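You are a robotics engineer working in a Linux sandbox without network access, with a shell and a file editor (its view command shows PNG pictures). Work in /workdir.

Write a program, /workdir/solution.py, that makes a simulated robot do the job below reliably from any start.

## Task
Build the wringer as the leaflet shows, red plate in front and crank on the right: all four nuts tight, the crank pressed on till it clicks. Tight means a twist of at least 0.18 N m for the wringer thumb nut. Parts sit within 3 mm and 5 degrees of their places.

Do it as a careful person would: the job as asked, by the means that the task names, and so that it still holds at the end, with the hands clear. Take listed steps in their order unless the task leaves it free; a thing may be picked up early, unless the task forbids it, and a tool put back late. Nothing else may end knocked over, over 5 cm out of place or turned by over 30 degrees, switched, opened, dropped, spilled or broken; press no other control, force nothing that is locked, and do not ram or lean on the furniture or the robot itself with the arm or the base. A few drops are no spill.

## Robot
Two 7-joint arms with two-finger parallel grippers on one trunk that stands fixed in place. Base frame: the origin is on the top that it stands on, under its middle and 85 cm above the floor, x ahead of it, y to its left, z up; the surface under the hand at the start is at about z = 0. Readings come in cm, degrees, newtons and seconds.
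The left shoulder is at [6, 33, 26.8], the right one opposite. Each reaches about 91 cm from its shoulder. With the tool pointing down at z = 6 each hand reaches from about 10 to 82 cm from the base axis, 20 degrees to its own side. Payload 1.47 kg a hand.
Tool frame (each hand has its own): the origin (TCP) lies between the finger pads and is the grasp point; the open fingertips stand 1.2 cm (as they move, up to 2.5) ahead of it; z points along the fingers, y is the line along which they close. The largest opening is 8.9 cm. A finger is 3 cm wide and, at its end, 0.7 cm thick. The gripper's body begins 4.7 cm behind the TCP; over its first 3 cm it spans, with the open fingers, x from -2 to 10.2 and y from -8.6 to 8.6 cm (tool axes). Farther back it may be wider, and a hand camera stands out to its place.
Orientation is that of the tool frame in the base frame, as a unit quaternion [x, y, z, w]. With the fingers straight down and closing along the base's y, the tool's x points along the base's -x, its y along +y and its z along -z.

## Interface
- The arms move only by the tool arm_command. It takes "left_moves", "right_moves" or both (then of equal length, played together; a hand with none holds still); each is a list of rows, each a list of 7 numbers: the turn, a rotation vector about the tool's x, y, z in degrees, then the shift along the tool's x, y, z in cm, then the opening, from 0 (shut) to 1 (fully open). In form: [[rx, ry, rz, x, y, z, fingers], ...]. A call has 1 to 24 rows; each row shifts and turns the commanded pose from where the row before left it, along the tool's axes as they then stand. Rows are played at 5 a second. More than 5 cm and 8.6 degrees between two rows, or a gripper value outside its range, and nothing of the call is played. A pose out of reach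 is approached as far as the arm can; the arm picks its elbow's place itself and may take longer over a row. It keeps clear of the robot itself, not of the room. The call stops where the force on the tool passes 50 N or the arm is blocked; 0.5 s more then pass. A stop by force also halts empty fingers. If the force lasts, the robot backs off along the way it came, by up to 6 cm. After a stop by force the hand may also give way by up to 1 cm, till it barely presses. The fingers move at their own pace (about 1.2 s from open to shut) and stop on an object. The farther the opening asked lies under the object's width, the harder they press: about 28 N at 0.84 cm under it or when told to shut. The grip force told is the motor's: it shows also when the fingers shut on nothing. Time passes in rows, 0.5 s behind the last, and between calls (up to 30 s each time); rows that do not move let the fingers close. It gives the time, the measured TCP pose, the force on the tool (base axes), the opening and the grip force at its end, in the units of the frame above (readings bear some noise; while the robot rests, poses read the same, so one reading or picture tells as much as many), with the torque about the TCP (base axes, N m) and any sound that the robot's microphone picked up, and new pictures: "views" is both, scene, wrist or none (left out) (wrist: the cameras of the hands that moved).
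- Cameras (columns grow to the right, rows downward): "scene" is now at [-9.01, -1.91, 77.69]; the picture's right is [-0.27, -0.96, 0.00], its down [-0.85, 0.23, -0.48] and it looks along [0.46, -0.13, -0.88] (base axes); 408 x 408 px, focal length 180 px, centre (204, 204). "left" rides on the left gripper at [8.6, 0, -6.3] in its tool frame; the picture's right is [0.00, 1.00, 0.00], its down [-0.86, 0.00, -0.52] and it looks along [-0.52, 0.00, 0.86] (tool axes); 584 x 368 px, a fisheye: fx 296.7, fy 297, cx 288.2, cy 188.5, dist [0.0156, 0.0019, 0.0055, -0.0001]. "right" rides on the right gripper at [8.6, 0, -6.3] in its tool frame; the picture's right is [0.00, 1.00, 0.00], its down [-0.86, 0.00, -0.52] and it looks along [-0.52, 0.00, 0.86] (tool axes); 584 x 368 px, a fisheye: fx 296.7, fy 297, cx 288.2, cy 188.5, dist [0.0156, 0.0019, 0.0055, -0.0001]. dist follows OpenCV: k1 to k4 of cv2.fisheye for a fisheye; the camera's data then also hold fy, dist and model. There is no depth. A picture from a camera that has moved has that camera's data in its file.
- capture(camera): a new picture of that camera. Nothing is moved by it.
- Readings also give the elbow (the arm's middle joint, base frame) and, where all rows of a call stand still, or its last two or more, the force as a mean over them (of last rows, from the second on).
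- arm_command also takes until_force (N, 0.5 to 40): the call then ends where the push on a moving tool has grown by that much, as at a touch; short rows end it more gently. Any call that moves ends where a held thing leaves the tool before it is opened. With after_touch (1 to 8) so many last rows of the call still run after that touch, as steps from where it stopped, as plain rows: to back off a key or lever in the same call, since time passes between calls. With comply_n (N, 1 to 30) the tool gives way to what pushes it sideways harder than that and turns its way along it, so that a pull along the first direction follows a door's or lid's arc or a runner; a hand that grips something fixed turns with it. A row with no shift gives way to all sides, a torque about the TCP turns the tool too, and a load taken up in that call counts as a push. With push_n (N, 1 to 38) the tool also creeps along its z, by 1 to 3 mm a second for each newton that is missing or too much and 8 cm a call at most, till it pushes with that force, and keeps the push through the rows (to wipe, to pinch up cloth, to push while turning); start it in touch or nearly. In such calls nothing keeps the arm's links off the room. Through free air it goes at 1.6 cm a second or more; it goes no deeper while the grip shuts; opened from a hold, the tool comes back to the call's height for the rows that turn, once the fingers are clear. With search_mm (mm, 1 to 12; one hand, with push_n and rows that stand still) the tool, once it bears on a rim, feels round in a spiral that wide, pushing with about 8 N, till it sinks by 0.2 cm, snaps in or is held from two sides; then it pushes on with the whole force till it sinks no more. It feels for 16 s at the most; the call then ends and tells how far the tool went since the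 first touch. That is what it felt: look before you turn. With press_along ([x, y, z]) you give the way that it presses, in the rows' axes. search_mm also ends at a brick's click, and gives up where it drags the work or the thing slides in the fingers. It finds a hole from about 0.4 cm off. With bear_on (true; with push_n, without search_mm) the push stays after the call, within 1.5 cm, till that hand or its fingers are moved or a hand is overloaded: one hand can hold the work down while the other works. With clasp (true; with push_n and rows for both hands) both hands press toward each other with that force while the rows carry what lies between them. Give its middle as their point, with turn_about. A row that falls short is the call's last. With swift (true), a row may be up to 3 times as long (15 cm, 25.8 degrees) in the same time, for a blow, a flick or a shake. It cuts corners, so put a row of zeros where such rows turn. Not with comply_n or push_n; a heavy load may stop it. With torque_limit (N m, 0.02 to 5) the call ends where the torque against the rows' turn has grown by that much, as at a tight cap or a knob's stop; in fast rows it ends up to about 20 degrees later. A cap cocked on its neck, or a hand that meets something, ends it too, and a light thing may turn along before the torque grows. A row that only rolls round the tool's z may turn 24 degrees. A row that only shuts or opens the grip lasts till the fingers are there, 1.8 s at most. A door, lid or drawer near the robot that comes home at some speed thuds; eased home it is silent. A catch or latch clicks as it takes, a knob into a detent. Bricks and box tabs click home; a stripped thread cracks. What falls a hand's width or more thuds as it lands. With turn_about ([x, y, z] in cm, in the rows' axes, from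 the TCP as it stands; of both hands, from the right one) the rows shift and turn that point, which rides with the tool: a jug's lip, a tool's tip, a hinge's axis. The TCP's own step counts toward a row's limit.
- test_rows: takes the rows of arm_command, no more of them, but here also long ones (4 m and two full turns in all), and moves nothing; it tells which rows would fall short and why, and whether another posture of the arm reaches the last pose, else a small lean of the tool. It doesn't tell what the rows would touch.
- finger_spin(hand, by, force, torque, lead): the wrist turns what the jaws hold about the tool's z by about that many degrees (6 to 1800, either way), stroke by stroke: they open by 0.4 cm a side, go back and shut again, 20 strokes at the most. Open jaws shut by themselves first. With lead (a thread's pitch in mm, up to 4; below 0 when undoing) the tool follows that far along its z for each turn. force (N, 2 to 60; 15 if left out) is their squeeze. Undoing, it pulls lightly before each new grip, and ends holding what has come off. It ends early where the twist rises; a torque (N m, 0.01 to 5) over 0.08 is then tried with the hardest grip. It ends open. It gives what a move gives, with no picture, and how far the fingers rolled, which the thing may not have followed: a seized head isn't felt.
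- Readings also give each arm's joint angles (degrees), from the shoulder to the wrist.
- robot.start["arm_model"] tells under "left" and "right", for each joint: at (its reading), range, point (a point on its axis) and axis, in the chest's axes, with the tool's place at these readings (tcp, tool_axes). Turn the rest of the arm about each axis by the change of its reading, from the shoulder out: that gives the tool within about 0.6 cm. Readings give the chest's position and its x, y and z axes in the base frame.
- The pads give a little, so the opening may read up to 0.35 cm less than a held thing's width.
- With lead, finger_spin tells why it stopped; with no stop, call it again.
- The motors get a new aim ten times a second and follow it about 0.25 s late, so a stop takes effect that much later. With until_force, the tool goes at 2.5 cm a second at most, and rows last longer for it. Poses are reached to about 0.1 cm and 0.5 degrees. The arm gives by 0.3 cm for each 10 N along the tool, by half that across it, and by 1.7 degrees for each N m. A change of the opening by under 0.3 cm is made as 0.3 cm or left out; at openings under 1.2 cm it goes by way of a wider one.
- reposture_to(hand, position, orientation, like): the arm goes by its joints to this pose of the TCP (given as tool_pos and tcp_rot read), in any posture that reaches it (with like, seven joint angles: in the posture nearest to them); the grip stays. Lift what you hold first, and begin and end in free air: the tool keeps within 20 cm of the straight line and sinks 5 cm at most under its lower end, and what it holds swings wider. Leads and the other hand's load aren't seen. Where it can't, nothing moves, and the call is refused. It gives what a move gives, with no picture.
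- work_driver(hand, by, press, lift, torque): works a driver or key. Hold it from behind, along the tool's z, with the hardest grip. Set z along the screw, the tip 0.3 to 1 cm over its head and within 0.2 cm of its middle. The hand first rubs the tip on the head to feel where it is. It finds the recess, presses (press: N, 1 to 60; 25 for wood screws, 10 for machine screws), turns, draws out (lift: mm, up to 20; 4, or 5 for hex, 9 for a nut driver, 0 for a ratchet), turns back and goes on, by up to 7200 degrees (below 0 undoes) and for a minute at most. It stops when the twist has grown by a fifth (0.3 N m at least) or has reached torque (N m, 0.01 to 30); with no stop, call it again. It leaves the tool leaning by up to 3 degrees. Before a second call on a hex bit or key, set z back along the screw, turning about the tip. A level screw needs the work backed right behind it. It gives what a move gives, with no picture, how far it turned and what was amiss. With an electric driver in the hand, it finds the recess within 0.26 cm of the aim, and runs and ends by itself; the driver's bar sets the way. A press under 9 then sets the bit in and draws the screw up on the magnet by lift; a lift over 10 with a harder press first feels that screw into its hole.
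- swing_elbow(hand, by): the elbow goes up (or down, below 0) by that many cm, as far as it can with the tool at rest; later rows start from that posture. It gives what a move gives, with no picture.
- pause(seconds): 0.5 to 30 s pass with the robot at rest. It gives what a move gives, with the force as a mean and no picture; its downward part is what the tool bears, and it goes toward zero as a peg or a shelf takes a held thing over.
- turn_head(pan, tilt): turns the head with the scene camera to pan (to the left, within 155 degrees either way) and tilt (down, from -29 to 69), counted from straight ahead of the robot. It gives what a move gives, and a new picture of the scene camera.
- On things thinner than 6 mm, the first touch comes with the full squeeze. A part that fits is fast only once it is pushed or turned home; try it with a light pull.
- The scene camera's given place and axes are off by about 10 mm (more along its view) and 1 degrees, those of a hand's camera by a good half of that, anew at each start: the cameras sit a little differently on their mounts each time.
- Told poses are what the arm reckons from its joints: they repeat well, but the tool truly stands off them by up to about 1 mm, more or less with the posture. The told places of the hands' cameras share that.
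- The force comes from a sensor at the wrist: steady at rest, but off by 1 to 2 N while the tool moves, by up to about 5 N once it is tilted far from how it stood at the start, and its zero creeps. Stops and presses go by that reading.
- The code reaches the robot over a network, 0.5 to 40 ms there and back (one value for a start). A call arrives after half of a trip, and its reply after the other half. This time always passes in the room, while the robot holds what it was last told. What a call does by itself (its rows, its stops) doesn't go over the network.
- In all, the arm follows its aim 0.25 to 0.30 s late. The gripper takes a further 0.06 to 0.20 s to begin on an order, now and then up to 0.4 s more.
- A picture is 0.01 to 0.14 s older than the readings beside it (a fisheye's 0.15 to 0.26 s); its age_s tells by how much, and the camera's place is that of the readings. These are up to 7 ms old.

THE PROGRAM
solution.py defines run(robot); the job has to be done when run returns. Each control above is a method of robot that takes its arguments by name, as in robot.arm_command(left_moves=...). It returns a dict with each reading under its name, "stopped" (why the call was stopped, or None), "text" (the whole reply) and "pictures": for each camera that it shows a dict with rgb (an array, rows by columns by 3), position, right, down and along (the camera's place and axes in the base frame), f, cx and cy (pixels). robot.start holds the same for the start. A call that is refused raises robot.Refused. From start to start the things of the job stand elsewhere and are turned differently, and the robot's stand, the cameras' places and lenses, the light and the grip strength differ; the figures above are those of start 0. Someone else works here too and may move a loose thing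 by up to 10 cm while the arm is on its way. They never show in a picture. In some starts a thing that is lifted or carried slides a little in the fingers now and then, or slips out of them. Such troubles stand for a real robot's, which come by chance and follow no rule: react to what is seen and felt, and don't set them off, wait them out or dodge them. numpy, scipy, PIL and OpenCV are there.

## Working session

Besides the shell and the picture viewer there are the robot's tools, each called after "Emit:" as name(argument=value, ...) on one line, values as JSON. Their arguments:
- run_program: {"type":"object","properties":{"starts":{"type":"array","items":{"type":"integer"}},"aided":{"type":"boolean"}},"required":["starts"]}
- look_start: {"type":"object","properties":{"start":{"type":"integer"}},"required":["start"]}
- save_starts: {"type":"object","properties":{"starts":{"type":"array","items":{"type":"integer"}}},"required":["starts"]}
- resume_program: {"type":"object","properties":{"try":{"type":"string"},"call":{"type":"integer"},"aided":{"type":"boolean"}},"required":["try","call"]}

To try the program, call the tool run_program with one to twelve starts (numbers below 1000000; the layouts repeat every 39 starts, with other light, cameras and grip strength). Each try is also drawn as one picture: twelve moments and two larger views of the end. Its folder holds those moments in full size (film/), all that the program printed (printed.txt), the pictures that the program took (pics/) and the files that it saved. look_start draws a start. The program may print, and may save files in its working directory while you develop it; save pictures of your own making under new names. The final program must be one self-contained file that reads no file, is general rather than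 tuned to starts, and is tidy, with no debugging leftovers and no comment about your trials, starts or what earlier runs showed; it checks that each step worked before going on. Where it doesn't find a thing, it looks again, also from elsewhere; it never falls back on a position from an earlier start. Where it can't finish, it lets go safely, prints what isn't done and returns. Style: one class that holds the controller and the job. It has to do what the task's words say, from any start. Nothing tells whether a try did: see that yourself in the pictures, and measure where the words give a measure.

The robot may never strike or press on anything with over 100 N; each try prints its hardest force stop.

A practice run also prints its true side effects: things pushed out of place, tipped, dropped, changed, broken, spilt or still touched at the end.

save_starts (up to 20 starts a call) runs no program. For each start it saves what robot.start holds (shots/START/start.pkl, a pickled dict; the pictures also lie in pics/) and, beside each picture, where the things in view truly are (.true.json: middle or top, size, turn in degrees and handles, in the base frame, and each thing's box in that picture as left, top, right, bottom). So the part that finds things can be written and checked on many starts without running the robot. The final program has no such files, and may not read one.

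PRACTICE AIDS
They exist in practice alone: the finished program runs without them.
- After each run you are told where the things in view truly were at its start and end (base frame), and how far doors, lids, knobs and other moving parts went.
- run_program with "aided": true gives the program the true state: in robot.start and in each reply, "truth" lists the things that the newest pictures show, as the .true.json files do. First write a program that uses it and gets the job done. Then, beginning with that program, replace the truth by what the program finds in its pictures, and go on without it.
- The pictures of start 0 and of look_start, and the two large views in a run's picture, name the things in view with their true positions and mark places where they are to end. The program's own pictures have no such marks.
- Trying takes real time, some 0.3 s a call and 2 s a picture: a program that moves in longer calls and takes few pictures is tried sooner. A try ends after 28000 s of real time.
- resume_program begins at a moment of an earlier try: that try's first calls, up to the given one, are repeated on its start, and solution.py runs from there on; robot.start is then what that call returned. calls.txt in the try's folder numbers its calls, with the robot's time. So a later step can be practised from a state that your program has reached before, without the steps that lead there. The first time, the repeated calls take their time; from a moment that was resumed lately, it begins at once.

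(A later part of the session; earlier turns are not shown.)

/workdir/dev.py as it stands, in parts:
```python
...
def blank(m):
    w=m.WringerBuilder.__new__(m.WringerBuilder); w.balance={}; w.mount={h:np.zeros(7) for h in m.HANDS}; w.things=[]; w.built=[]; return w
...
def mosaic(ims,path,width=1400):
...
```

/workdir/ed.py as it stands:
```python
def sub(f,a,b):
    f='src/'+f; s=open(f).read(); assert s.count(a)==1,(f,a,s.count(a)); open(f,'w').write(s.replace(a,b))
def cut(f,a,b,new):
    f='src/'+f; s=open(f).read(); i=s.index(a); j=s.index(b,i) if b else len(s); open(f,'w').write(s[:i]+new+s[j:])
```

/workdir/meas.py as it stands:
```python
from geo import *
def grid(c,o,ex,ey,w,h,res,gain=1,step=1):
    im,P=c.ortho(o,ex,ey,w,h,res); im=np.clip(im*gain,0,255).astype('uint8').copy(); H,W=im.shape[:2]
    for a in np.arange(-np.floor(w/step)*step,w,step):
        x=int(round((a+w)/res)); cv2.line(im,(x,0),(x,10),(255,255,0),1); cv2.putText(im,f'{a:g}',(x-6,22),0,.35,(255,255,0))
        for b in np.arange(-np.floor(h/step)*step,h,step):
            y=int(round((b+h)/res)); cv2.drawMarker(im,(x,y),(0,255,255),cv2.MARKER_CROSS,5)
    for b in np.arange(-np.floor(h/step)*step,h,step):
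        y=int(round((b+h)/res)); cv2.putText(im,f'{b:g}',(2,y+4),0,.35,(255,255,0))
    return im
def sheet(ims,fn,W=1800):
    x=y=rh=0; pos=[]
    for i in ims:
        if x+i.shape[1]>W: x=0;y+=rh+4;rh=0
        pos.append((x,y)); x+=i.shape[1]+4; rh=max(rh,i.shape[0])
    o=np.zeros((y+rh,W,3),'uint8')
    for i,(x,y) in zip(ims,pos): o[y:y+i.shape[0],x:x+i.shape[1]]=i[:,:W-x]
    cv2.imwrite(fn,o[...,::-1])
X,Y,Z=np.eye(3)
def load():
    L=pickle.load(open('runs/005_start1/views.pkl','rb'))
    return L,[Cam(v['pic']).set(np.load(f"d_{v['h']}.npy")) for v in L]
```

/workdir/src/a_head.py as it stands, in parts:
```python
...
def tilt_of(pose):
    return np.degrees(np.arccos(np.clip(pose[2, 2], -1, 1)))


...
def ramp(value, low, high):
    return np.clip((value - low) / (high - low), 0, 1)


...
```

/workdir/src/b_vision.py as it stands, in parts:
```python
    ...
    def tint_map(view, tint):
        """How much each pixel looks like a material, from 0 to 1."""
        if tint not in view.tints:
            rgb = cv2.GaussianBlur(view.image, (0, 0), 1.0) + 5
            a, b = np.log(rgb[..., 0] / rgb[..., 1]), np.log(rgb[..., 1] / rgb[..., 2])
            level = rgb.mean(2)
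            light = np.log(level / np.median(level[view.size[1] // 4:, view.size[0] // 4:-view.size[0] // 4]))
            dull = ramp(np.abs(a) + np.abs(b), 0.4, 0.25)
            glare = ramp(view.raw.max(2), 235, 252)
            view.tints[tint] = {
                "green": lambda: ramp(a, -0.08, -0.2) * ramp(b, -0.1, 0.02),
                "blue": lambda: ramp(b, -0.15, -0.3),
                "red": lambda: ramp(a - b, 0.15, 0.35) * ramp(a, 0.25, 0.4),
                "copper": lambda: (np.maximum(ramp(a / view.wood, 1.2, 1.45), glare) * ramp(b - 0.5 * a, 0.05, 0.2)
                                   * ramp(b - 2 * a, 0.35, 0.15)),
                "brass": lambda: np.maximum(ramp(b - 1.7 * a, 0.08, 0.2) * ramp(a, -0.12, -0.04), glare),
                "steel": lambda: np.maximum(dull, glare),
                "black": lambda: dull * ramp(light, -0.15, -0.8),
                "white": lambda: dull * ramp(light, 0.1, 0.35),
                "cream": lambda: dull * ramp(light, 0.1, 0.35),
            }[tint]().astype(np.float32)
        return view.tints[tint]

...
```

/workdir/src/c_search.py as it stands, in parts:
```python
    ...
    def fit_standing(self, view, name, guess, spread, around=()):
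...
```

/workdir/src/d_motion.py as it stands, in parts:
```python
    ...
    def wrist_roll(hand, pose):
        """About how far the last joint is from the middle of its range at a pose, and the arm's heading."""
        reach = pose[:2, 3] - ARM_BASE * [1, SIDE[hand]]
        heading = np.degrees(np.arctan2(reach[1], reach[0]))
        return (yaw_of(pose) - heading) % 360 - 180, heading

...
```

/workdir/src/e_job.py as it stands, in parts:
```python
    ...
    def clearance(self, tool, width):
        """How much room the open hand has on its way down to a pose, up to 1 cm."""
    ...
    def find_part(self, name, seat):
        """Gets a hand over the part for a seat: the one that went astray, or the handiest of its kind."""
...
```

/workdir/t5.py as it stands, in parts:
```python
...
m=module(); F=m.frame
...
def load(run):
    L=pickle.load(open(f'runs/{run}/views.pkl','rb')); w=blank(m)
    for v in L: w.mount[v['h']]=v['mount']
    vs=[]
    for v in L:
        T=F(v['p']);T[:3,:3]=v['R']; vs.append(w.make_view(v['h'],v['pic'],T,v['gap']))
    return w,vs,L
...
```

```bash
cd /workdir && cat src/e_job.py
```

```text
    def assembly(self):
        """The bed and what has been built on it."""
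        return [self.bed] + [SimpleNamespace(name=name, pose=self.bed.pose @ seat) for name, seat in self.built]

    def hand_for(self, pose, side=0):
        """The hand on a pose's side of the bed. Near the bed, the one on the given side."""
        return "left" if pose[1, 3] - self.bed.pose[1, 3] + 12 * side > 2 else "right"

    def look_round(self, point, side):
        """Pictures of a place from three ways."""
        spot = frame((np.clip(point[0], 24, 48), point[1], 1))
        hand = self.hand_for(spot, side)
        self.opening[hand] = 1.0
        heading = self.wrist_roll(hand, spot)[1]
        return [self.look_at(hand, spot[:3, 3], 28, 180 + heading + roll, 5) for roll in (-110, 0, 110)]

    def sightings(self, name, seat):
        """Looks for a part that is astray, where it was last seen and then farther and farther from there.
        Yields whatever might be it."""
        last = middle_of(name, self.bed.pose if self.last_seen is None else self.last_seen)
        spots = [(x, self.bed.pose[1, 3] + y, 1) for x in (24, 44) for y in range(-44, 45, 22)]
        side, around, checked = np.sign(seat[1, 3]), self.assembly() + self.loose, []
        for spot in [last, *sorted(spots, key=lambda spot: np.linalg.norm(spot - last))]:
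            views = self.look_round(spot, side)
            for rough in self.likely_poses(views, name, spot, 18, around)[:5]:
                place = middle_of(name, rough)
                if all(np.linalg.norm(place - other) > 3 for other in checked):
                    checked.append(place)
                    closer = self.look_round(place, side)
                    for pose in self.likely_poses(closer, name, place, 3, around)[:2]:
                        yield self.identify(closer, name, pose, around)
            if spot is last and apart(frame(last), self.bed.pose @ seat) < 4:
                for lift in np.arange(0, POST_TOP - seat[2, 3], 0.9):
                    yield self.fit(views, name, shifted(self.bed.pose @ seat, lift * Z), [0.1, 0.1, 0.4, 3, 3, 1], around)

    def hunt(self, name, seat):
        """The first clear sighting of a part that is astray, or else the best fair one."""
        fair = []
        for found in self.sightings(name, seat):
            self.say("sighted", found, found.evidence, middle_of(name, found.pose), tilt_of(found.pose))
            if found.tint > 0.45 and found.seen > 0.25 and points_of(name, found.pose)[:, 2].min() > -0.7:
                if found.edges > 0.6:
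                    return found
                fair += [found] * bool(found.edges > 0.45)
        if not fair:
            raise RuntimeError(f"the {name} was not found")
        return max(fair, key=lambda found: found.evidence)

    # ---------------------------------------------------------------- picking up and setting down

    def hold_pose(self, name, yaw):
        """The tool's pose in the own frame of a part that is held for building."""
        hold = HOLDS[name]
        return tool_at((0, 0, hold.tip), yaw) @ frame((hold.along, 0, -self.tip_reach(hold.width)))

    @staticmethod
    def opened(width):
        """The opening with which the fingers go round a width."""
        return min(width + 1.2, max(8.5, width + 0.7), WIDEST)

    def clearance(self, tool, width):
        """How much room the open hand has on its way down to a pose, up to 1 cm."""
        easel = [(EASEL_FOOT + EASEL_SLOPE * z, self.bed.pose[1, 3] + y, z) for y in range(-22, 21) for z in range(27)]
        points = np.concatenate([easel] + [points_of(thing.name, thing.pose) for thing in self.assembly() + self.loose])
        points = points[np.linalg.norm(points[:, :2] - carried(tool, -10 * Z)[:2], axis=1) < 22]
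        gap = self.opened(width)
        body = [box((0, 0, -6.2), (5.8, 10.4, 3)), box((0, 0, -18), (8, 10.4, 20.6)), box((7, 0, -8), (8.2, 2.8, 4)),
                box((0, 0, -5.5), (2.4, 12 + 0.55 * gap, 5))]
        solids = self.finger_solids(tool, gap) + [(tool, solid) for solid in body]
        return next((room for room in (1.0, 0.6, 0.3, 0.1, -0.15, -0.5)
                     if not self.hidden(tool[:3, 3] - 1e4 * Z, points, solids, room).any()), -1.0)

    @staticmethod
    def stands(thing):
        """Whether a part is upright on the table or a tray."""
        return tilt_of(thing.pose) < 1 and points_of(thing.name, thing.pose)[:, 2].min() < 0.9

    def building_grips(self, thing, side):
        """The grips with which a part can go straight to its place."""
        name = thing.name
        alike = [frame(z=z) for z in (0, 180)[:1 + (name not in ("crank", "cream roller"))]]
        if name in ROUND_PARTS:
            alike = [frame(z=z - yaw_of(thing.pose)) for z in range(0, 360, 15)]
        if "roller" in name:
            alike = [frame(y=y) @ same for y in (0, -12, 12, -22, 22) for same in alike]
        yaw = NUT_YAW if name == "nut" else 180 + 90 * (side or SIDE[self.hand_for(thing.pose)])
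        for same, yaw in product(alike, (yaw, 360 - yaw) if name == "cream roller" else (yaw,)):
            pose = thing.pose @ same
            yield SimpleNamespace(pose=pose, tool=pose @ self.hold_pose(name, yaw), width=HOLDS[name].width,
                                  lean=0, builds=True, detour=8 * (1 - pose[2, 2]))

    def moving_grips(self, thing):
        """Grips across a part's middle that serve to move it into the open. Some also let it be turned
        towards upright, by the lean of the hand with which it is set down."""
        name, middle = thing.name, middle_of(thing.name, thing.pose)
        points = points_of(name, thing.pose)
        lowest = max(points[:, 2].min() + 0.1, middle[2] - 1.3, 0.1)
        spins = range(0, 180, 30) if name in ROUND_PARTS and abs(thing.pose[2, 2]) > 0.9 else (0,)
        for spin, yaw, (lean, along) in product(spins, range(0, 360, 90), ((-8, 0.7), (-28, -0.8))):
            pose = thing.pose @ frame(z=spin)
            tips = tool_at(middle, np.degrees(np.arctan2(pose[1, 0], pose[0, 0])) + yaw, lean) @ frame(along * X)
            tips = tips @ frame((lowest - carried(tips, 1.5 * X)[2]) / tips[2, 2] * Z)
            local = carried(inverse(tips), points)
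            between = local[(np.abs(local[:, 0]) < 1.5) & (local[:, 2] < 0), 1]
            if len(between) and 0.8 < np.ptp(between) < WIDEST - 0.8:
                tool = tips @ frame((0, (between.max() + between.min()) / 2, -self.tip_reach(np.ptp(between))))
                up = pose[:3, 2] @ tool[:3, :3]
                upright = (np.degrees(np.arctan2(up[0], -up[2])) + 150) % 360 - 150
                turns = yaw % 180 and -30 < upright < (360 if along > 0 else 15)
                yield SimpleNamespace(pose=pose, tool=tool, width=np.ptp(between), builds=False, detour=9 - 3 * bool(turns),
                                      lean=min(upright, STEEPEST_LEAN) if turns else lean)

    def reach_for(self, thing, side):
        """Chooses the best grip on a part and holds the open hand over it."""
        hand = self.hand_for(thing.pose, side)

        def cost(grip):
            roll, room = abs(self.wrist_roll(hand, grip.tool)[0]), self.clearance(grip.tool, grip.width)
            failures = sum(apart(grip.tool, tool) < 2 and grip.tool[:3, 0] @ tool[:3, 0] > 0.95 for tool in self.failed_grips)
            return grip.detour + roll / 90 + 100 * (roll > 165) - 4 * room - 30 * min(room, 0) + 5 * failures

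        grips = [*self.moving_grips(thing), *(self.building_grips(thing, side) if self.stands(thing) else ())]
        if not grips:
            raise RuntimeError(f"the {thing.name} cannot be gripped as it lies")
        self.last_seen, self.grip = thing.pose, min(grips, key=cost)
        self.grip.name, self.grip.hand = thing.name, hand
        self.say("grip", None, hand, self.grip.builds, self.grip.width, self.grip.lean, self.grip.tool[:3, 3], yaw_of(self.grip.tool), tilt_of(self.grip.tool), self.clearance(self.grip.tool, self.grip.width))
        self.opening[hand] = self.opened(self.grip.width) / WIDEST
        self.travel(hand, shifted(self.grip.tool, (14 if thing.name in LONG_PARTS else 7) * Z))

    def look_closely(self, thing):
        """Corrects the grip by a picture from right over a part. Tells whether it stands there."""
        found = self.fit_standing(self.see(self.grip.hand), thing.name, thing.pose, 0.3, self.assembly())
        self.say("found", found, found.pose[:3, 3] - thing.pose[:3, 3])
        there = self.convincing(found, 0.45) and apart(found.pose, thing.pose) < 0.8
        if there:
            change = found.pose @ inverse(thing.pose)
            self.grip.pose, self.grip.tool = change @ self.grip.pose, change @ self.grip.tool
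        return there

    def find_part(self, name, seat):
        """Gets a hand over the part for a seat: the one that went astray, or the handiest of its kind."""
        side, listed = np.sign(seat[1, 3]), [thing for thing in self.loose if thing.name == name]
        if listed and self.last_seen is None:
            thing = max(listed, key=lambda thing: 100 * side * SIDE[self.hand_for(thing.pose)] - thing.pose[0, 3])
            self.loose = [other for other in self.loose if other is not thing]
            self.reach_for(thing, side)
            if self.look_closely(thing):
                return
        thing = self.hunt(name, seat)
        self.reach_for(thing, side)
        if self.stands(thing):
            self.look_closely(thing)

    def pick_up(self):
        grip, hand, goal = self.grip, self.grip.hand, self.grip.tool
        self.approach(hand, shifted(goal, (self.tool(hand)[2, 3] - goal[2, 3]) * Z), 0.1)
        self.approach(hand, shifted(goal, 2.2 * Z))
        if not self.glide(hand, goal, stride=0.2, until_force=4):
            self.shift(hand, (self.tip_reach(grip.width) - self.tip_reach(self.gap(hand))) * Z)
        if self.tool(hand)[2, 3] > goal[2, 3] + (0.35 if grip.builds else 1.3):
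            raise RuntimeError(f"the fingers did not get down to the {grip.name}")
        self.set_fingers(hand, grip.width - 1.2 if grip.width > 5 else 0)
        self.say("gripped", None, hand, self.gap(hand), self.tool(hand)[:3, 3] - goal[:3, 3], self.force(hand))
        if abs(self.gap(hand) - grip.width) > (0.3 if grip.builds else min(0.7, grip.width / 2)):
            self.set_fingers(hand, self.opened(grip.width))
            raise RuntimeError(f"the fingers missed the {grip.name}")
        self.held = SimpleNamespace(name=grip.name, hand=hand, width=self.gap(hand), lean=grip.lean,
                                    pose=inverse(self.tool(hand)) @ grip.pose)
        self.held.pose[1, 3] = (inverse(goal) @ grip.pose)[1, 3]
        self.shift(hand, 3 * Z, 1.0)
        if grip.builds:
            self.fit_held(self.see(hand))

    def fit_held(self, view):
        """Finds how the part sits in the fingers, where it may have slid."""
        def fit(start, spread):
            return self.fit([view], self.held.name, start, spread, (), view.tool[:3, :3], view.tool[:3, 3])

        start, fine = view.tool @ self.held.pose, [0.12, 0.05, 0.08, 0.3, 0.7, 0.3]
        found = fit(start, fine)
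        slid = fit(fit(start, [0.5, 0.05, 0.5, 0.5, 6, 0.5]).pose, fine)
        self.say("in hand", found, slid.edges, (inverse(view.tool) @ slid.pose)[:3, 3] - self.held.pose[:3, 3], rotvec_of(inverse(start) @ slid.pose))
        if self.held.name in ROUND_PARTS:
            found.pose = start
        elif slid.edges > found.edges + 0.08:
            found = slid
            self.held.pose = inverse(view.tool) @ slid.pose
        self.held.seen = inverse(view.tool) @ found.pose
        return found

    def let_go(self):
        held, self.held = self.held, None
        self.last_seen = self.tool(held.hand) @ held.pose
        self.set_fingers(held.hand, self.opened(held.width))

    def set_down(self):
        """Sets the held part down in the open behind the bed."""
        held, side = self.held, SIDE[self.held.hand]
        tool = tool_at((0, 0, 0), 180 - 90 * side * (abs(held.pose[1, 0]) > 0.7), held.lean)
        tips = carried(tool, [(x, 0, self.tip_reach(held.width)) for x in (-1.5, 1.5)])
        lowest = np.r_[tips, points_of(held.name, tool @ held.pose)][:, 2].min()
        tool = shifted(tool, -np.r_[middle_of(held.name, tool @ held.pose)[:2], lowest])
        goal = max((self.bed.pose @ shifted(tool, (OPEN_SPACE, side * y, 0)) for y in (-4, 0, -8, 4)),
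                   key=lambda pose: self.clearance(pose, held.width))
        self.travel(held.hand, shifted(goal, 5 * Z))
        self.settle(held.hand, shifted(goal, 1.2 * Z), 0.1)
        self.sink(held.hand, goal[2, 3] - 1, 0.12, 3)
        self.say("set down", None, held.lean, self.tool(held.hand)[:3, 3] - goal[:3, 3], rotvec_of(inverse(goal) @ self.tool(held.hand)), self.force(held.hand))
        self.let_go()
        self.shift(held.hand, 3 * Z, 0.6)
        self.rise(held.hand)

    # ---------------------------------------------------------------- putting in place

    def fit_bed(self, view, around=()):
        """Corrects the bed's pose by a picture. Tells whether the bed was there."""
        found = self.fit([view], "bed", self.bed.pose, [0.2, 0.2, 0.03, 0.05, 0.05, 0.6], [*self.assembly()[1:], *around])
        self.say("bed", found)
        if found.edges > 0.6 and found.seen > 0.15:
            self.bed.pose = found.pose
        return found.edges > 0.6 and found.seen > 0.15

    def holding_at(self, pose):
        """The tool's pose that puts the held part at a pose."""
        return pose @ inverse(self.held.seen)

    def aim(self, seat):
        """Holds the part over the posts and looks at both. Gives the tool's pose for the seated part."""
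        hand = self.held.hand
        end = np.sign(yaw_of(self.holding_at(seat)) - 180)
        beside = [(8, 5 * end, 1), (-8, 5 * end, 1)] if self.held.name in LONG_PARTS else [(0, 0, 0), (3, 0, 3)]
        for offset in beside * 2:
            above = frame(offset) @ shifted(seat, (POST_TOP + 3 - seat[2, 3]) * Z)
            self.travel(hand, self.holding_at(self.bed.pose @ above))
            view = self.see(hand)
            if self.fit_bed(view, [self.fit_held(view)]):
                return self.holding_at(self.bed.pose @ seat)
            if offset == beside[1]:
                self.find_bed(hand)
        raise RuntimeError("the bed was lost from sight")

    def lay_in(self, seat):
        """Lays the pan on the bed or a roller in its notches."""
        hand = self.held.hand
        for along in (0, 0, 0.1, -0.1, 0.2, -0.2):
            goal = shifted(self.aim(seat), along * self.bed.pose[:3, 1])
            self.glide(hand, shifted(goal, (self.tool(hand)[2, 3] - goal[2, 3]) * Z))
            self.approach(hand, shifted(goal, 1.9 * Z))
            self.glide(hand, shifted(goal, -0.5 * Z), stride=0.11, until_force=3.5)
            self.say("laid", None, self.tool(hand)[:3, 3] - goal[:3, 3], self.force(hand))
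            if abs(self.tool(hand)[2, 3] - goal[2, 3]) < 0.3:
                return
        raise RuntimeError(f"the {self.held.name} did not go down into its place")

    def enter_posts(self, seat):
        """Gets the held part's holes over the tips of the posts. Gives the tool's height for the seated
        part and the force that the hand felt in free air."""
        hand = self.held.hand
        for attempt in range(4):
            goal = self.aim(seat)
            tips = goal[2, 3] + POST_TOP - seat[2, 3]
            self.glide(hand, shifted(goal, (self.tool(hand)[2, 3] - goal[2, 3]) * Z))
            self.approach(hand, shifted(goal, (tips + 0.4 - goal[2, 3]) * Z))
            free = self.force(hand)
            self.sink(hand, tips - 0.65, 0.1, 5)
            self.say("enter", None, self.tool(hand)[2, 3] - tips, self.force(hand) - free)
            if self.tool(hand)[2, 3] > tips - 0.4:
                self.play(hand, np.zeros((3, 6)), push_n=6, search_mm=3)
                self.say("searched", None, self.tool(hand)[:3, 3] - goal[:3, 3], self.tool(hand)[2, 3] - tips)
            if self.tool(hand)[2, 3] < tips - 0.4:
                return goal[2, 3], free
        raise RuntimeError(f"the {self.held.name} did not go on the posts")

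    def slide_down(self, height, free):
        """Lowers the held part along the posts. It gives way where it rubs and feels round where it catches."""
        hand, last = self.held.hand, np.zeros(3)
        for attempt, nudge in enumerate(NUDGES * 2):
            if self.tool(hand)[2, 3] < height + 0.1:
                return
            if attempt in (1, 8):
                before = self.tool(hand)[:3, 3]
                self.play(hand, np.zeros((3, 6)), push_n=5, search_mm=2)
                self.say("felt", None, self.tool(hand)[:3, 3] - before, self.force(hand) - free)
                continue
            rub = (self.force(hand) - free) * [1, 1, 0]
            if np.linalg.norm(rub) > 1.3:
                aside, last = rub * (0.015 + 0.06 / np.linalg.norm(rub)), np.zeros(3)
            else:
                aside, last = 0.09 * (nudge - last), nudge
            if aside.any():
                self.shift(hand, aside + 0.1 * Z * (attempt > 0))
            arrived = self.sink(hand, height, 0.15 if self.tool(hand)[2, 3] < height + 3 else 0.4, 5 + attempt / 2)
            self.say("slide", None, arrived, rub, aside, self.tool(hand)[2, 3] - height, self.force(hand) - free)
            if arrived:
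                return
        raise RuntimeError(f"the {self.held.name} stuck on the posts")

    def stack(self, seat):
        """Puts a part with holes down on the posts. A block slides the last of the way by itself, as the
        hand is too wide to follow it between the posts."""
        hand = self.held.hand
        seated, free = self.enter_posts(seat)
        self.slide_down(seated + max(SHOULDER - 0.4 - seat[2, 3], 0.3), free)
        if self.held.name == "block":
            return self.slide_down(seated + LOWEST_HELD_BLOCK - seat[2, 3], free)
        self.slide_down(seated + 0.35, free)
        self.sink(hand, seated - 0.4, 0.08, 4)
        self.say("seat", None, self.tool(hand)[2, 3] - seated, self.force(hand) - free)

    def spin(self, hand, way):
        """Spins a nut down (1) or up (-1) its thread. Gives how far, and whether it got tight."""
        reply = self.note(self.robot.finger_spin(hand=hand, by=1800 * way, force=15, torque=TWIST, lead=PITCH_MM * way))
        self.opening[hand] = self.gap(hand) / WIDEST
        self.say("spun", None, reply["fingers rolled"], reply["strokes"], self.tool(hand)[:3, 3], yaw_of(self.tool(hand)), str(reply["stopped"]))
        return abs(reply["fingers rolled"]), "twist" in (reply["stopped"] or "")

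    def spin_tight(self, hand):
        """Spins a nut on till the twist is reached. Gives how far it turned, or None if it stays loose."""
        total = 0
        for _ in range(5):
            turned, tight = self.spin(hand, 1)
            total += turned
            if tight:
                return total
        return None

    def screw_on(self, seat):
        hand = self.held.hand
        seated, free = self.enter_posts(seat)
        thread = seated + THREAD_START - seat[2, 3]
        self.slide_down(thread + 0.2, free)
        self.sink(hand, thread - 0.4, 0.08, 4)
        self.say("thread", None, self.tool(hand)[2, 3] - thread, self.force(hand) - free)
        nut, self.held, self.last_seen = self.held, None, self.bed.pose @ seat
        if (self.spin_tight(hand) or 0) < LEAST_SPIN:
            for _ in range(2):
                self.spin(hand, -1)
            self.set_fingers(hand, 0)
            self.held = nut
            raise RuntimeError("the nut did not run down its thread")

    def retighten(self, seat):
        """Tries the twist on a nut that is on. Gives how far it still turned."""
        over = seat @ self.hold_pose("nut", NUT_YAW)
        hand = self.hand_for(self.bed.pose @ seat)
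        self.opening[hand] = self.opened(HOLDS["nut"].width) / WIDEST
        self.travel(hand, shifted(self.bed.pose @ over, 5 * Z))
        self.fit_bed(self.see(hand))
        self.approach(hand, self.bed.pose @ over)
        turned = self.spin_tight(hand)
        self.rise(hand)
        if turned is None:
            raise RuntimeError("a nut does not get tight")
        return turned

    def press_crank(self, seat):
        """Slides the crank on the roller's stub and presses till it clicks."""
        hand, stub = self.held.hand, self.bed.pose @ seat

        def out(by, up=0.0):
            return self.holding_at(stub @ frame((0, -by, up)))

        for attempt in range(4):
            self.travel(hand, out(2.5, 8))
            view = self.see(hand)
            found = self.fit([view], "stub", stub, [0.2, 0.2, 0.02, 0.1, 0.01, 0.1], [self.fit_held(view)], stub[:3, :3])
            self.say("stub", found)
            stub = found.pose if found.edges > 0.5 else stub
            self.approach(hand, out(STUB_LENGTH + 0.8), 0.1)
            self.fit_held(self.see(hand))
            self.settle(hand, out(STUB_LENGTH + 0.5))
            free, inward = self.force(hand), stub[:3, 1]
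            entered = self.glide(hand, out(0.5), stride=0.1, until_force=6)
            self.say("crank entry", None, entered, self.tool(hand)[:3, 3] - out(0)[:3, 3], self.force(hand) - free)
            if not entered and attempt:
                self.play(hand, np.zeros((3, 6)), push_n=8, search_mm=3, press_along=list(inward @ self.tool(hand)[:3, :3]))
            if (out(0)[:3, 3] - self.tool(hand)[:3, 3]) @ inward < STUB_LENGTH - 0.6:
                for _ in range(30):
                    if self.readings["heard"] or (free - self.force(hand)) @ inward > 42:
                        break
                    self.shift(hand, 0.13 * inward)
                clicked, push = self.readings["heard"], (free - self.force(hand)) @ inward
                self.say("pressed", None, str(clicked), self.tool(hand)[:3, 3] - out(0)[:3, 3], self.force(hand) - free)
                self.shift(hand, -0.03 * push * inward)
                if clicked:
                    return
            self.glide(hand, out(STUB_LENGTH + 0.9), stride=0.3, until_force=15)
        raise RuntimeError("the crank did not click")

    def sits(self, name, seat):
        """Looks whether a part is in its place, from a second side if need be."""
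        hand = self.hand_for(self.bed.pose @ seat)
        if name in LONG_PARTS:
            hand = min(HANDS, key=lambda h: apart(self.tool(h), self.bed.pose))
        end = np.sign(seat[1, 3]) or -1
        spread = [0.08, 0.08, 0.25, 1.5, 1.5, 1]
        if name == "crank":
            seat, spread = seat @ frame(y=-90), [0.2, 0.2, 0.1, 1, 10, 1]
        for aside, height in ((0, 21), (-35, 23), (35, 23)):
            above = (seat[0, 3], end * max(abs(seat[1, 3]) + 3 * (name == "crank"), 7), height)
            self.travel(hand, self.bed.pose @ tool_at(above, 180 + end * 90 + aside))
            view = self.see(hand)
            self.fit_bed(view, [SimpleNamespace(name=name, pose=self.bed.pose @ seat)])
            found = self.fit([view], name, self.bed.pose @ seat, spread, self.assembly())
            self.say("placed", found)
            if found.edges > 0.5 and found.tint > 0.1 and np.abs(found.change[:3]).max() < 0.45:
                return True
        return False

    # ---------------------------------------------------------------- the job

    def install(self, name, seat):
        """Builds a part in. Each round goes on from whatever the one before has left."""
        put = {"pan": self.lay_in, "black roller": self.lay_in, "cream roller": self.lay_in,
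               "nut": self.screw_on, "crank": self.press_crank}.get(name, self.stack)
        self.grip, self.failed_grips, self.last_seen = None, [], None
        for _ in range(12):
            try:
                if self.held:
                    self.set_down()
                elif self.last_seen is not None and apart(self.last_seen, self.bed.pose @ seat) < 3 and self.sits(name, seat):
                    self.built.append((name, seat))
                    return
                self.find_part(name, seat)
                self.pick_up()
                if self.grip.builds:
                    put(seat)
                    if self.held:
                        self.let_go()
            except (RuntimeError, self.robot.Refused) as trouble:
                print(f"Trying again: {trouble}.")
                self.trouble()
                self.failed_grips += [self.grip.tool] if self.grip else []
        raise RuntimeError(f"the {name} could not be put in place")
```

```bash
cd /workdir && cat dev.py t5.py t14.py sv.py st.py; ls runs | tail -40; ls runs/018_start42 2>/dev/null | head -40
```

```text
# offline helpers
import numpy as np, cv2, pickle, glob, importlib, types, sys
np.set_printoptions(precision=3,suppress=True,linewidth=200)
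def build(files=None):
    import os
    fs=sorted(glob.glob('/workdir/src/*.py'))
    src=''
    for f in fs:
        if f.endswith('b_vision.py') and not any(x.endswith('a_init.py') for x in fs): src+='\n\nclass WringerBuilder:\n'
        src+=open(f).read()
    return src
def module():
    m=types.ModuleType('sol'); exec(compile(build(),'sol','exec'),m.__dict__); return m
def blank(m):
    w=m.WringerBuilder.__new__(m.WringerBuilder); w.balance={}; w.mount={h:np.zeros(7) for h in m.HANDS}; w.things=[]; w.built=[]; return w
def draw(view,fits,sc=3,crop=None,gain=1.0):
    im=cv2.resize(np.clip(view.image*gain,0,255).astype('uint8'),None,fx=sc,fy=sc,interpolation=cv2.INTER_CUBIC)
    allp=[]
    for f in fits:
        if not hasattr(f,'debug'): continue
        px,ac,miss,sharp,lab,_=f.debug; allp.append(px)
        for p,m,s in zip(px,miss,sharp):
            c=(0,255,0) if abs(m)<.5 and s>.02 else (255,255,0) if abs(m)<1.2 and s>.02 else (255,0,255)
            cv2.circle(im,tuple(int(v*8) for v in (p+.5)*sc-.5),8,c,-1,cv2.LINE_AA,3)
    if crop and allp:
        p=np.concatenate(allp); a=np.maximum(p.min(0)-crop,0).astype(int)*sc; b=(p.max(0)+crop).astype(int)*sc; im=im[a[1]:b[1],a[0]:b[0]]
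    return np.ascontiguousarray(im[::-1,::-1])
from meas import sheet
def overlay(w,view,name,pose,sc=5,pad=12,around=()):
    tr=w.trace(view,name,pose,[pose],around); px=tr.pixels
    if not len(px): return np.zeros((10,10,3),'uint8')
    im=cv2.resize(np.clip(view.image,0,255).astype('uint8'),None,fx=sc,fy=sc,interpolation=cv2.INTER_CUBIC); raw=im.copy()
    for p in px: cv2.circle(im,tuple(int(v*8) for v in (p+.5)*sc-.5),10,(0,255,0),-1,cv2.LINE_AA,3)
    a=np.maximum(px.min(0)-pad,0).astype(int)*sc; b=(px.max(0)+pad).astype(int)*sc
    return np.ascontiguousarray(np.hstack([x[a[1]:b[1],a[0]:b[0]][::-1,::-1] for x in (raw,im)]))
def mosaic(ims,path,width=1400):
    rows=[[]]
    for i in ims:
        if sum(x.shape[1]+4 for x in rows[-1])+i.shape[1]>width and rows[-1]: rows.append([])
        rows[-1].append(i)
    H=sum(max(x.shape[0] for x in r)+4 for r in rows); o=np.zeros((H,max(width,max(i.shape[1] for i in ims)),3),'uint8'); y=0
    for r in rows:
        x=0
        for i in r: o[y:y+i.shape[0],x:x+i.shape[1]]=i; x+=i.shape[1]+4
        y+=max(i.shape[0] for i in r)+4
    cv2.imwrite(path,o[...,::-1])
# offline search check over the survey pictures of several starts
from dev import *
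import json,time
m=module(); F=m.frame
NAMES={'wringer bed':'bed','bearing block':'block','blue spring':'spring','pressure plate':'plate','black roller':'black roller','cream roller':'cream roller','white drip pan':'pan','wringer bridge':'bridge','wringer thumb nut':'nut'}
def load(run):
    L=pickle.load(open(f'runs/{run}/views.pkl','rb')); w=blank(m)
    for v in L: w.mount[v['h']]=v['mount']
    vs=[]
    for v in L:
        T=F(v['p']);T[:3,:3]=v['R']; vs.append(w.make_view(v['h'],v['pic'],T,v['gap']))
    return w,vs,L
if __name__=='__main__':
  for s in sys.argv[1:]:
    w,vs,L=load(s); print('=====',s,w.balance)
    for n in m.SHAPES:
        if 'hole' in n: continue
        cl=[]
        for i,v in enumerate(vs):
            c=v.eye+v.axes[:,2]*(-v.eye[2]/v.axes[2,2])
            for f in w.search(v,n,c,25):
                for k in cl:
                    if m.apart(k[0][1].pose,f.pose)<1.5: k.append((i,f));break
                else: cl.append([(i,f)])
        cl.sort(key=lambda k:-len(k))
        out=[]
        for k in cl:
            P=np.array([f.pose[:3,3] for i,f in k]); 
            out.append(f"{np.median(P,0).round(2)} n{len(k)} sd{np.abs(P-np.median(P,0)).max(0).round(2)} e{np.min([f.edges for i,f in k]):.2f}/{np.max([f.edges for i,f in k]):.2f} t{np.min([f.tint for i,f in k]):.2f}" if len(k)>2 else f"({P[0][0]:.0f},{P[0][1]:.0f} n{len(k)} e{k[0][1].edges:.2f})")
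        print(n,' '.join(out))
# regression: refit logged fits of older runs with the present code
from t5 import *
import collections
R=collections.defaultdict(list)
for run in sys.argv[1:]:
    w,vs,L=load(run); st=pickle.load(open(f'runs/{run}/state_0.pkl','rb')); w.bed=st['bed']
    for v,l in zip(vs,L):
        for what,name,pose,dbg in l.get('fits',[]):
            if what=='found':
                f=w.fit_standing(v,name,pose,0.3,[w.bed]); R[what,name].append((f.edges,f.tint,f.seen,np.abs(f.pose-pose)[:3,3].max(),run[-2:]))
            if what=='placed':
                t=w.tint_share([v],name,pose,[]); R[what,name].append((0,t,0,0,run[-2:]))
for k,r in sorted(R.items()):
    a=np.array([x[:4] for x in r]); print(k,len(r),'e',np.sort(a[:,0])[:4].round(2),np.median(a[:,0]).round(2),'t',np.sort(a[:,1])[:4].round(2),'s',np.sort(a[:,2])[:2].round(2),'d',np.sort(a[:,3])[-3:].round(2))
import sys,pickle,numpy as np
from PIL import Image,ImageDraw
# sv.py pkl out scale cols idx[:x0,y0,x1,y1]...   (crop in rotated picture)
L=pickle.load(open(sys.argv[1],'rb')); out,sc,cols=sys.argv[2],float(sys.argv[3]),int(sys.argv[4])
ims=[]
for a in sys.argv[5:]:
    i,*c=a.split(':'); im=Image.fromarray(L[int(i)]['pic']['rgb']).rotate(180)
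    if c: im=im.crop(tuple(map(int,c[0].split(','))))
    im=im.resize((int(im.width*sc),int(im.height*sc)),Image.BICUBIC); ImageDraw.Draw(im).text((3,3),i,fill=(255,255,0)); ims.append(im)
w=max(i.width for i in ims);h=max(i.height for i in ims)
o=Image.new('RGB',(w*cols,h*((len(ims)+cols-1)//cols)))
for k,i in enumerate(ims): o.paste(i,(w*(k%cols),h*(k//cols)))
o.save(out)
import re,glob,sys,numpy as np,collections
np.set_printoptions(precision=2,suppress=True,linewidth=200)
S=collections.defaultdict(list)
for f in sorted(glob.glob(f'runs/{sys.argv[1]}_*/log.txt')):
    part=None
    for l in open(f):
        if l.startswith('=='): part=re.match(r'== \d+ ([a-z ]+) \(',l)[1]
        m=re.match(r' \[\d+\|v(\d+)\] ([a-z ]+?) \[([^\]]*)\] e([\d.]+) h([\d.]+) t([\d.]+) s([\d.]+)',l)
        if m: S[m[2],part].append((f[5:-8]+':'+m[1],np.array(m[3].split(),float),*map(float,m.groups()[3:])))
for (what,part),v in sorted(S.items()):
    if what not in sys.argv[2:]: continue
    C=np.array([x[1] for x in v]); E=np.array([x[2:] for x in v]); k=np.argsort(E[:,0])[:2]
    print(what,part,len(v),'mean',C.mean(0),'sd',C.std(0),'e',np.percentile(E[:,0],[0,10,50]),'h',np.percentile(E[:,1],[0,10]),'t',np.percentile(E[:,2],[0,10]),[v[i][0][4:] for i in k])
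007_start1
008_start1
008_start10
008_start12
008_start16
008_start19
008_start2
008_start21
008_start30
009_start12
010_start12
011_start12
012_start12
013_start12
014_start12
015_start12
016_start12
017_start2
017_start21
017_start30
018_start40
018_start42
018_start43
018_start44
018_start45
018_start46
018_start47
018_start48
018_start49
018_start50
019_start1
019_start11
019_start13
019_start15
019_start3
019_start30
019_start46
019_start5
019_start7
019_start9
calls.txt
film
film.png
log.txt
pics
printed.txt
solution.py
state_0.pkl
state_1.pkl
state_10.pkl
state_11.pkl
state_12.pkl
state_13.pkl
state_14.pkl
state_15.pkl
state_16.pkl
state_17.pkl
state_18.pkl
state_2.pkl
state_3.pkl
state_4.pkl
state_5.pkl
state_6.pkl
state_7.pkl
state_8.pkl
state_9.pkl
views.pkl
```

```bash
cd /workdir && cat > t15.py <<'E'
from t5 import *
ims=[]
for run in sys.argv[1:]:
    w,vs,L=load(run); st=pickle.load(open(f'runs/{run}/state_0.pkl','rb')); w.bed=st['bed']
    for v,l in zip(vs,L):
        for what,name,pose,dbg in l.get('fits',[]):
            if what=='found' and name=='black roller':
                f=w.fit_standing(v,name,pose,0.3,[w.bed]); print(run,f.edges,f.tint,f.seen)
                t=w.tint_map(v,'black')
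                im=np.clip(v.image,0,255).astype('uint8')[::-1,::-1]; tm=np.repeat((t*255).astype('uint8')[::-1,::-1,None],3,2)
                ims.append(cv2.resize(np.hstack([im,tm]),None,fx=.6,fy=.6,interpolation=cv2.INTER_AREA))
mosaic(ims,'v/a.png',1420)
E
python t15.py 018_start40 018_start42 018_start43 018_start44 018_start45 018_start46 018_start47 018_start48
```

```text
018_start40 0.8161233854514941 0.4446469 1.0
018_start42 0.8001411834053097 0.29838416 0.9304029304029304
018_start42 0.8919838534543245 0.30843368 0.9377289377289377
018_start43 0.850625836419734 0.35427696 0.9423076923076923
018_start44 0.8588142513051007 0.4585795 0.9444444444444444
018_start45 0.906158344682302 0.35796422 0.931899641577061Traceback (most recent call last):
  File "/workdir/t15.py", line 4, in <module>
    w,vs,L=load(run); st=pickle.load(open(f'runs/{run}/state_0.pkl','rb')); w.bed=st['bed']
                                     ~~~~^^^^^^^^^^^^^^^^^^^^^^^^^^^^^^^^
FileNotFoundError: [Errno 2] No such file or directory: 'runs/018_start46/state_0.pkl'
```

View /workdir/v/a.png

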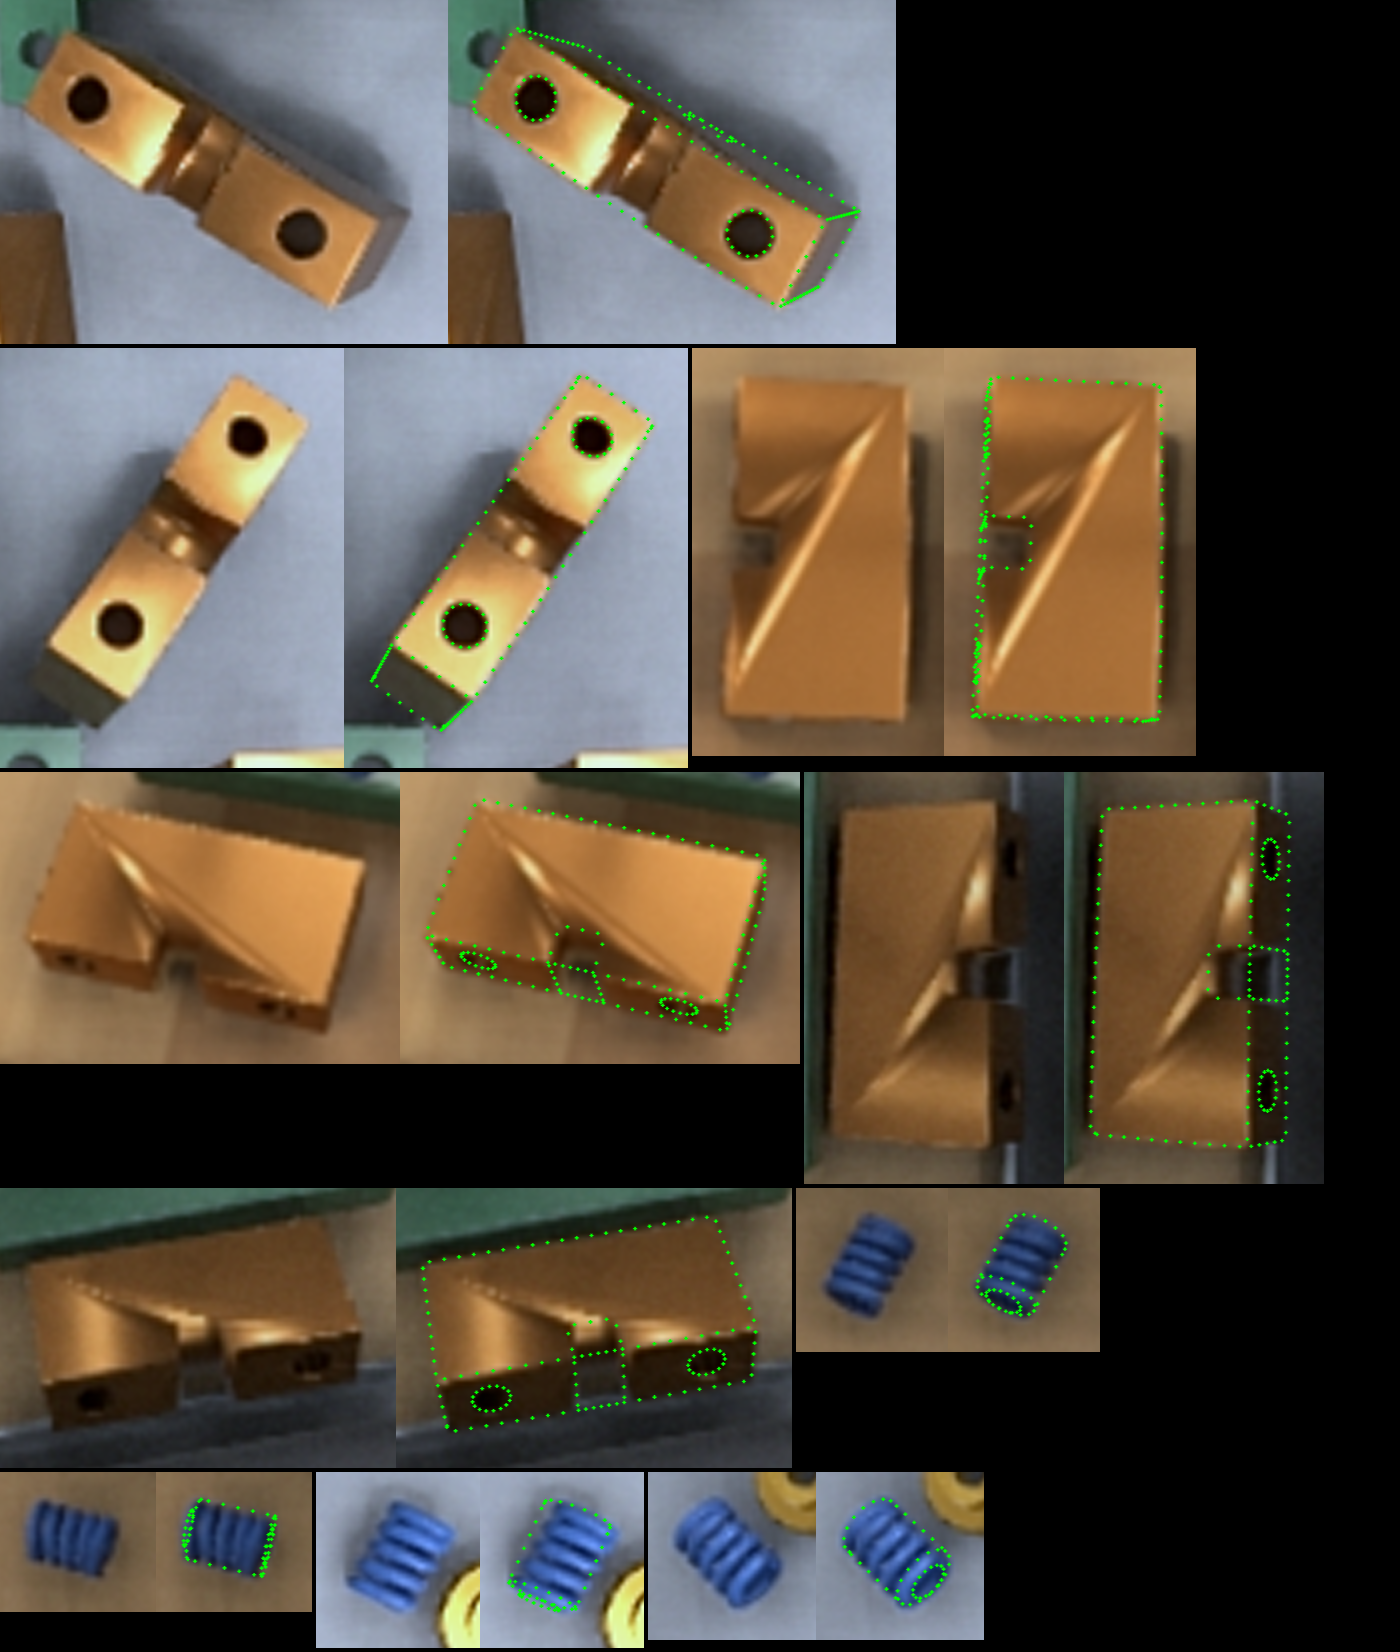

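```bash
cd /workdir && python t15.py 018_start40 018_start42 018_start43 018_start44 018_start45 018_start47 018_start48 018_start49 018_start50
```

```text
018_start40 0.8161233854514941 0.4446469 1.0
018_start42 0.8001411834053097 0.29838416 0.9304029304029304
018_start42 0.8919838534543245 0.30843368 0.9377289377289377
018_start43 0.850625836419734 0.35427696 0.9423076923076923
018_start44 0.8588142513051007 0.4585795 0.9444444444444444
018_start45 0.906158344682302 0.35796422 0.931899641577061
018_start47 0.9041828392094782 0.37668064 0.9413919413919414
018_start48 0.7567435466053796 0.31724107 0.950381679389313
018_start49 0.9510707520821641 0.44872195 0.9227941176470589
018_start50 0.9374219504214444 0.34644753 0.924187725631769
```

View /workdir/v/a.png

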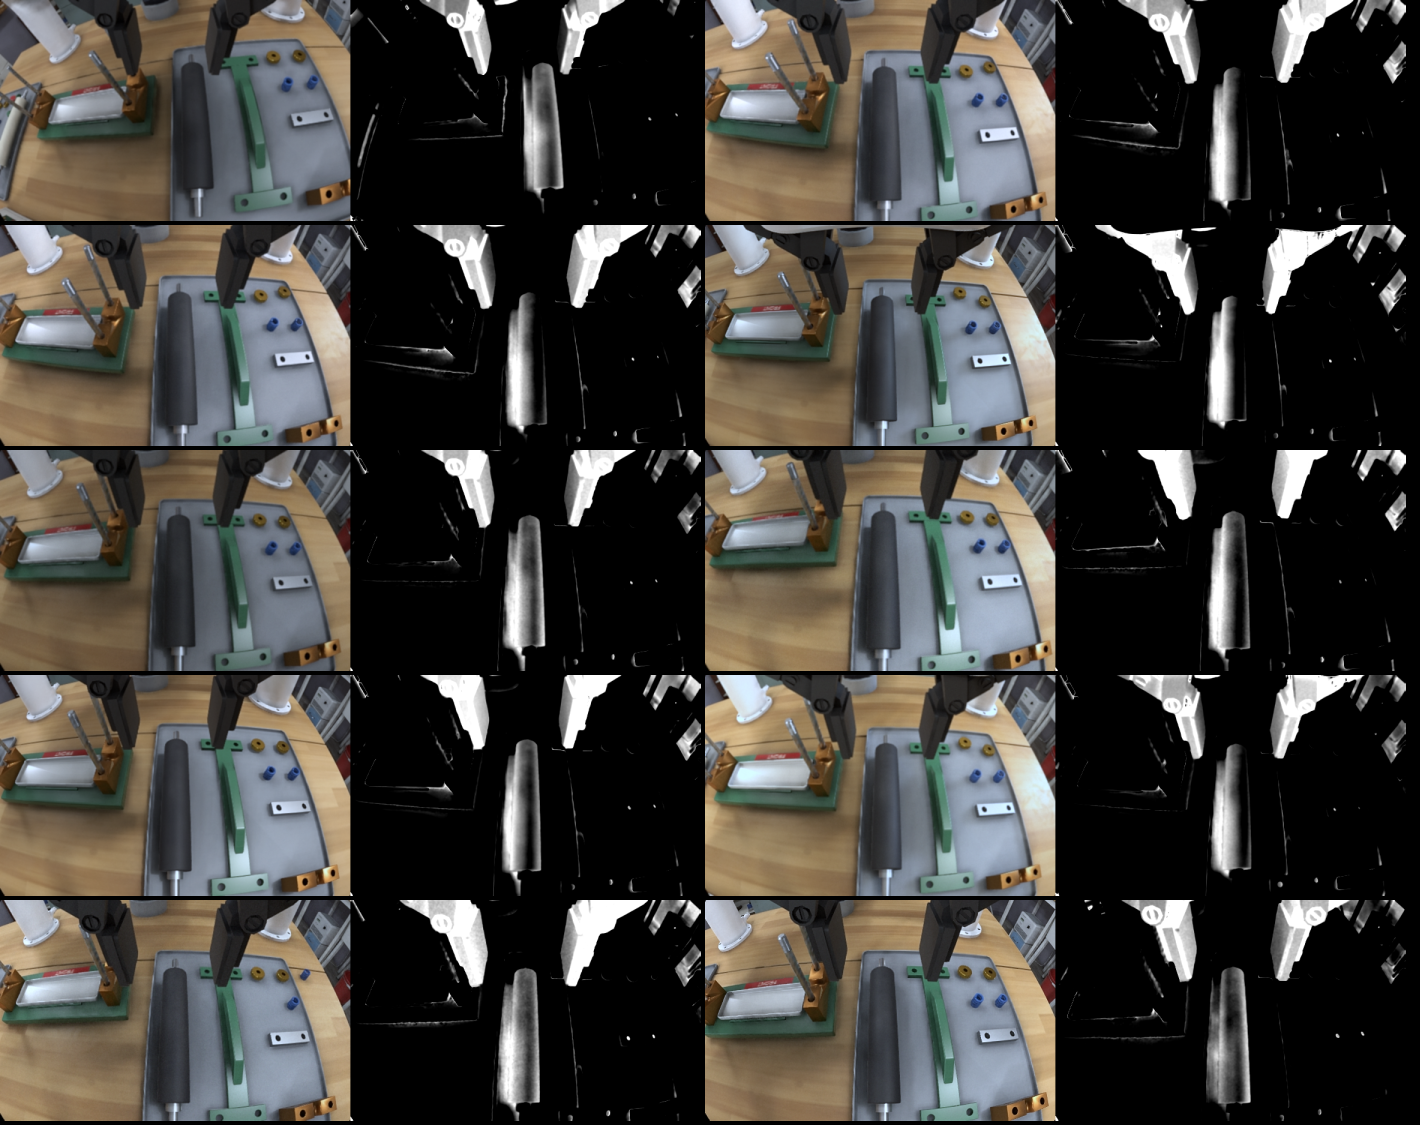

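```bash
cd /workdir && python - <<'E'
from ed import *
sub('b_vision.py','dull * ramp(light, -0.15, -0.8)','dull * ramp(light, -0.1, -0.5)')
E
python t15.py 018_start40 018_start42 018_start43 018_start44 018_start45 018_start47 018_start48 018_start49 018_start50
cat > t16.py <<'E'
# offline: which grip wins for each normal part
from t5 import *
from types import SimpleNamespace as NS
for run in sorted(glob.glob('runs/01[89]_*/state_0.pkl')):
    st=pickle.load(open(run,'rb')); w=blank(m); w.bed=st['bed']; w.loose=list(st['loose']); w.built=[]; w.failed_grips=[]; w.opening={}; w.last_seen=None
    w.travel=lambda *a: None; w.say=lambda *a: None; w.look_closely=lambda t: True
    out=[];t0=time.time()
    for name,place in m.STEPS:
        seat=F(place); w.last_seen=None
        if not any(t.name==name for t in w.loose): out.append(name+':MISSING'); continue
        w.find_part(name,seat); g=w.grip; c=w.clearance(g.tool,g.width); r=w.wrist_roll(g.hand,g.tool)[0]
        if not g.builds or c<0.3 or abs(r)>150 or 'roller' in name and m.tilt_of(g.pose)>1: out.append(f'{name}{np.sign(place[1])}:{g.hand[0]} b{int(g.builds)} c{c} r{r:.0f} t{m.tilt_of(g.pose):.0f}')
        w.built.append((name,seat))
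    print(run[5:-12],f'{time.time()-t0:.0f}s',out)
E
python t16.py
```

```text
018_start40 0.8161233854514941 0.7906236 1.0
018_start42 0.8001411834053097 0.49452877 0.9304029304029304
018_start42 0.8919838534543245 0.5118162 0.9377289377289377
018_start43 0.850625836419734 0.507083 0.9423076923076923
018_start44 0.8588142513051007 0.7899114 0.9444444444444444
018_start45 0.906158344682302 0.5860128 0.931899641577061
018_start47 0.9041828392094782 0.66332626 0.9413919413919414
018_start48 0.7567435466053796 0.5392045 0.950381679389313
018_start49 0.9510707520821641 0.7749244 0.9227941176470589
018_start50 0.9374219504214444 0.67319167 0.924187725631769
018_start40 3s ['black roller0:l b1 c1.0 r38 t12']
018_start42 3s []
018_start43 2s ['black roller:MISSING']
018_start44 3s []
018_start45 3s []
018_start47 3s []
018_start48 3s []
018_start49 3s []
018_start50 3s []
019_start1 3s ['black roller0:l b1 c1.0 r38 t12']
019_start11 3s []
019_start13 3s []
019_start15 3s []
019_start3 3s []
019_start30 3s []
019_start46 2s ['black roller:MISSING']
019_start7 3s []
019_start9 3s []
```

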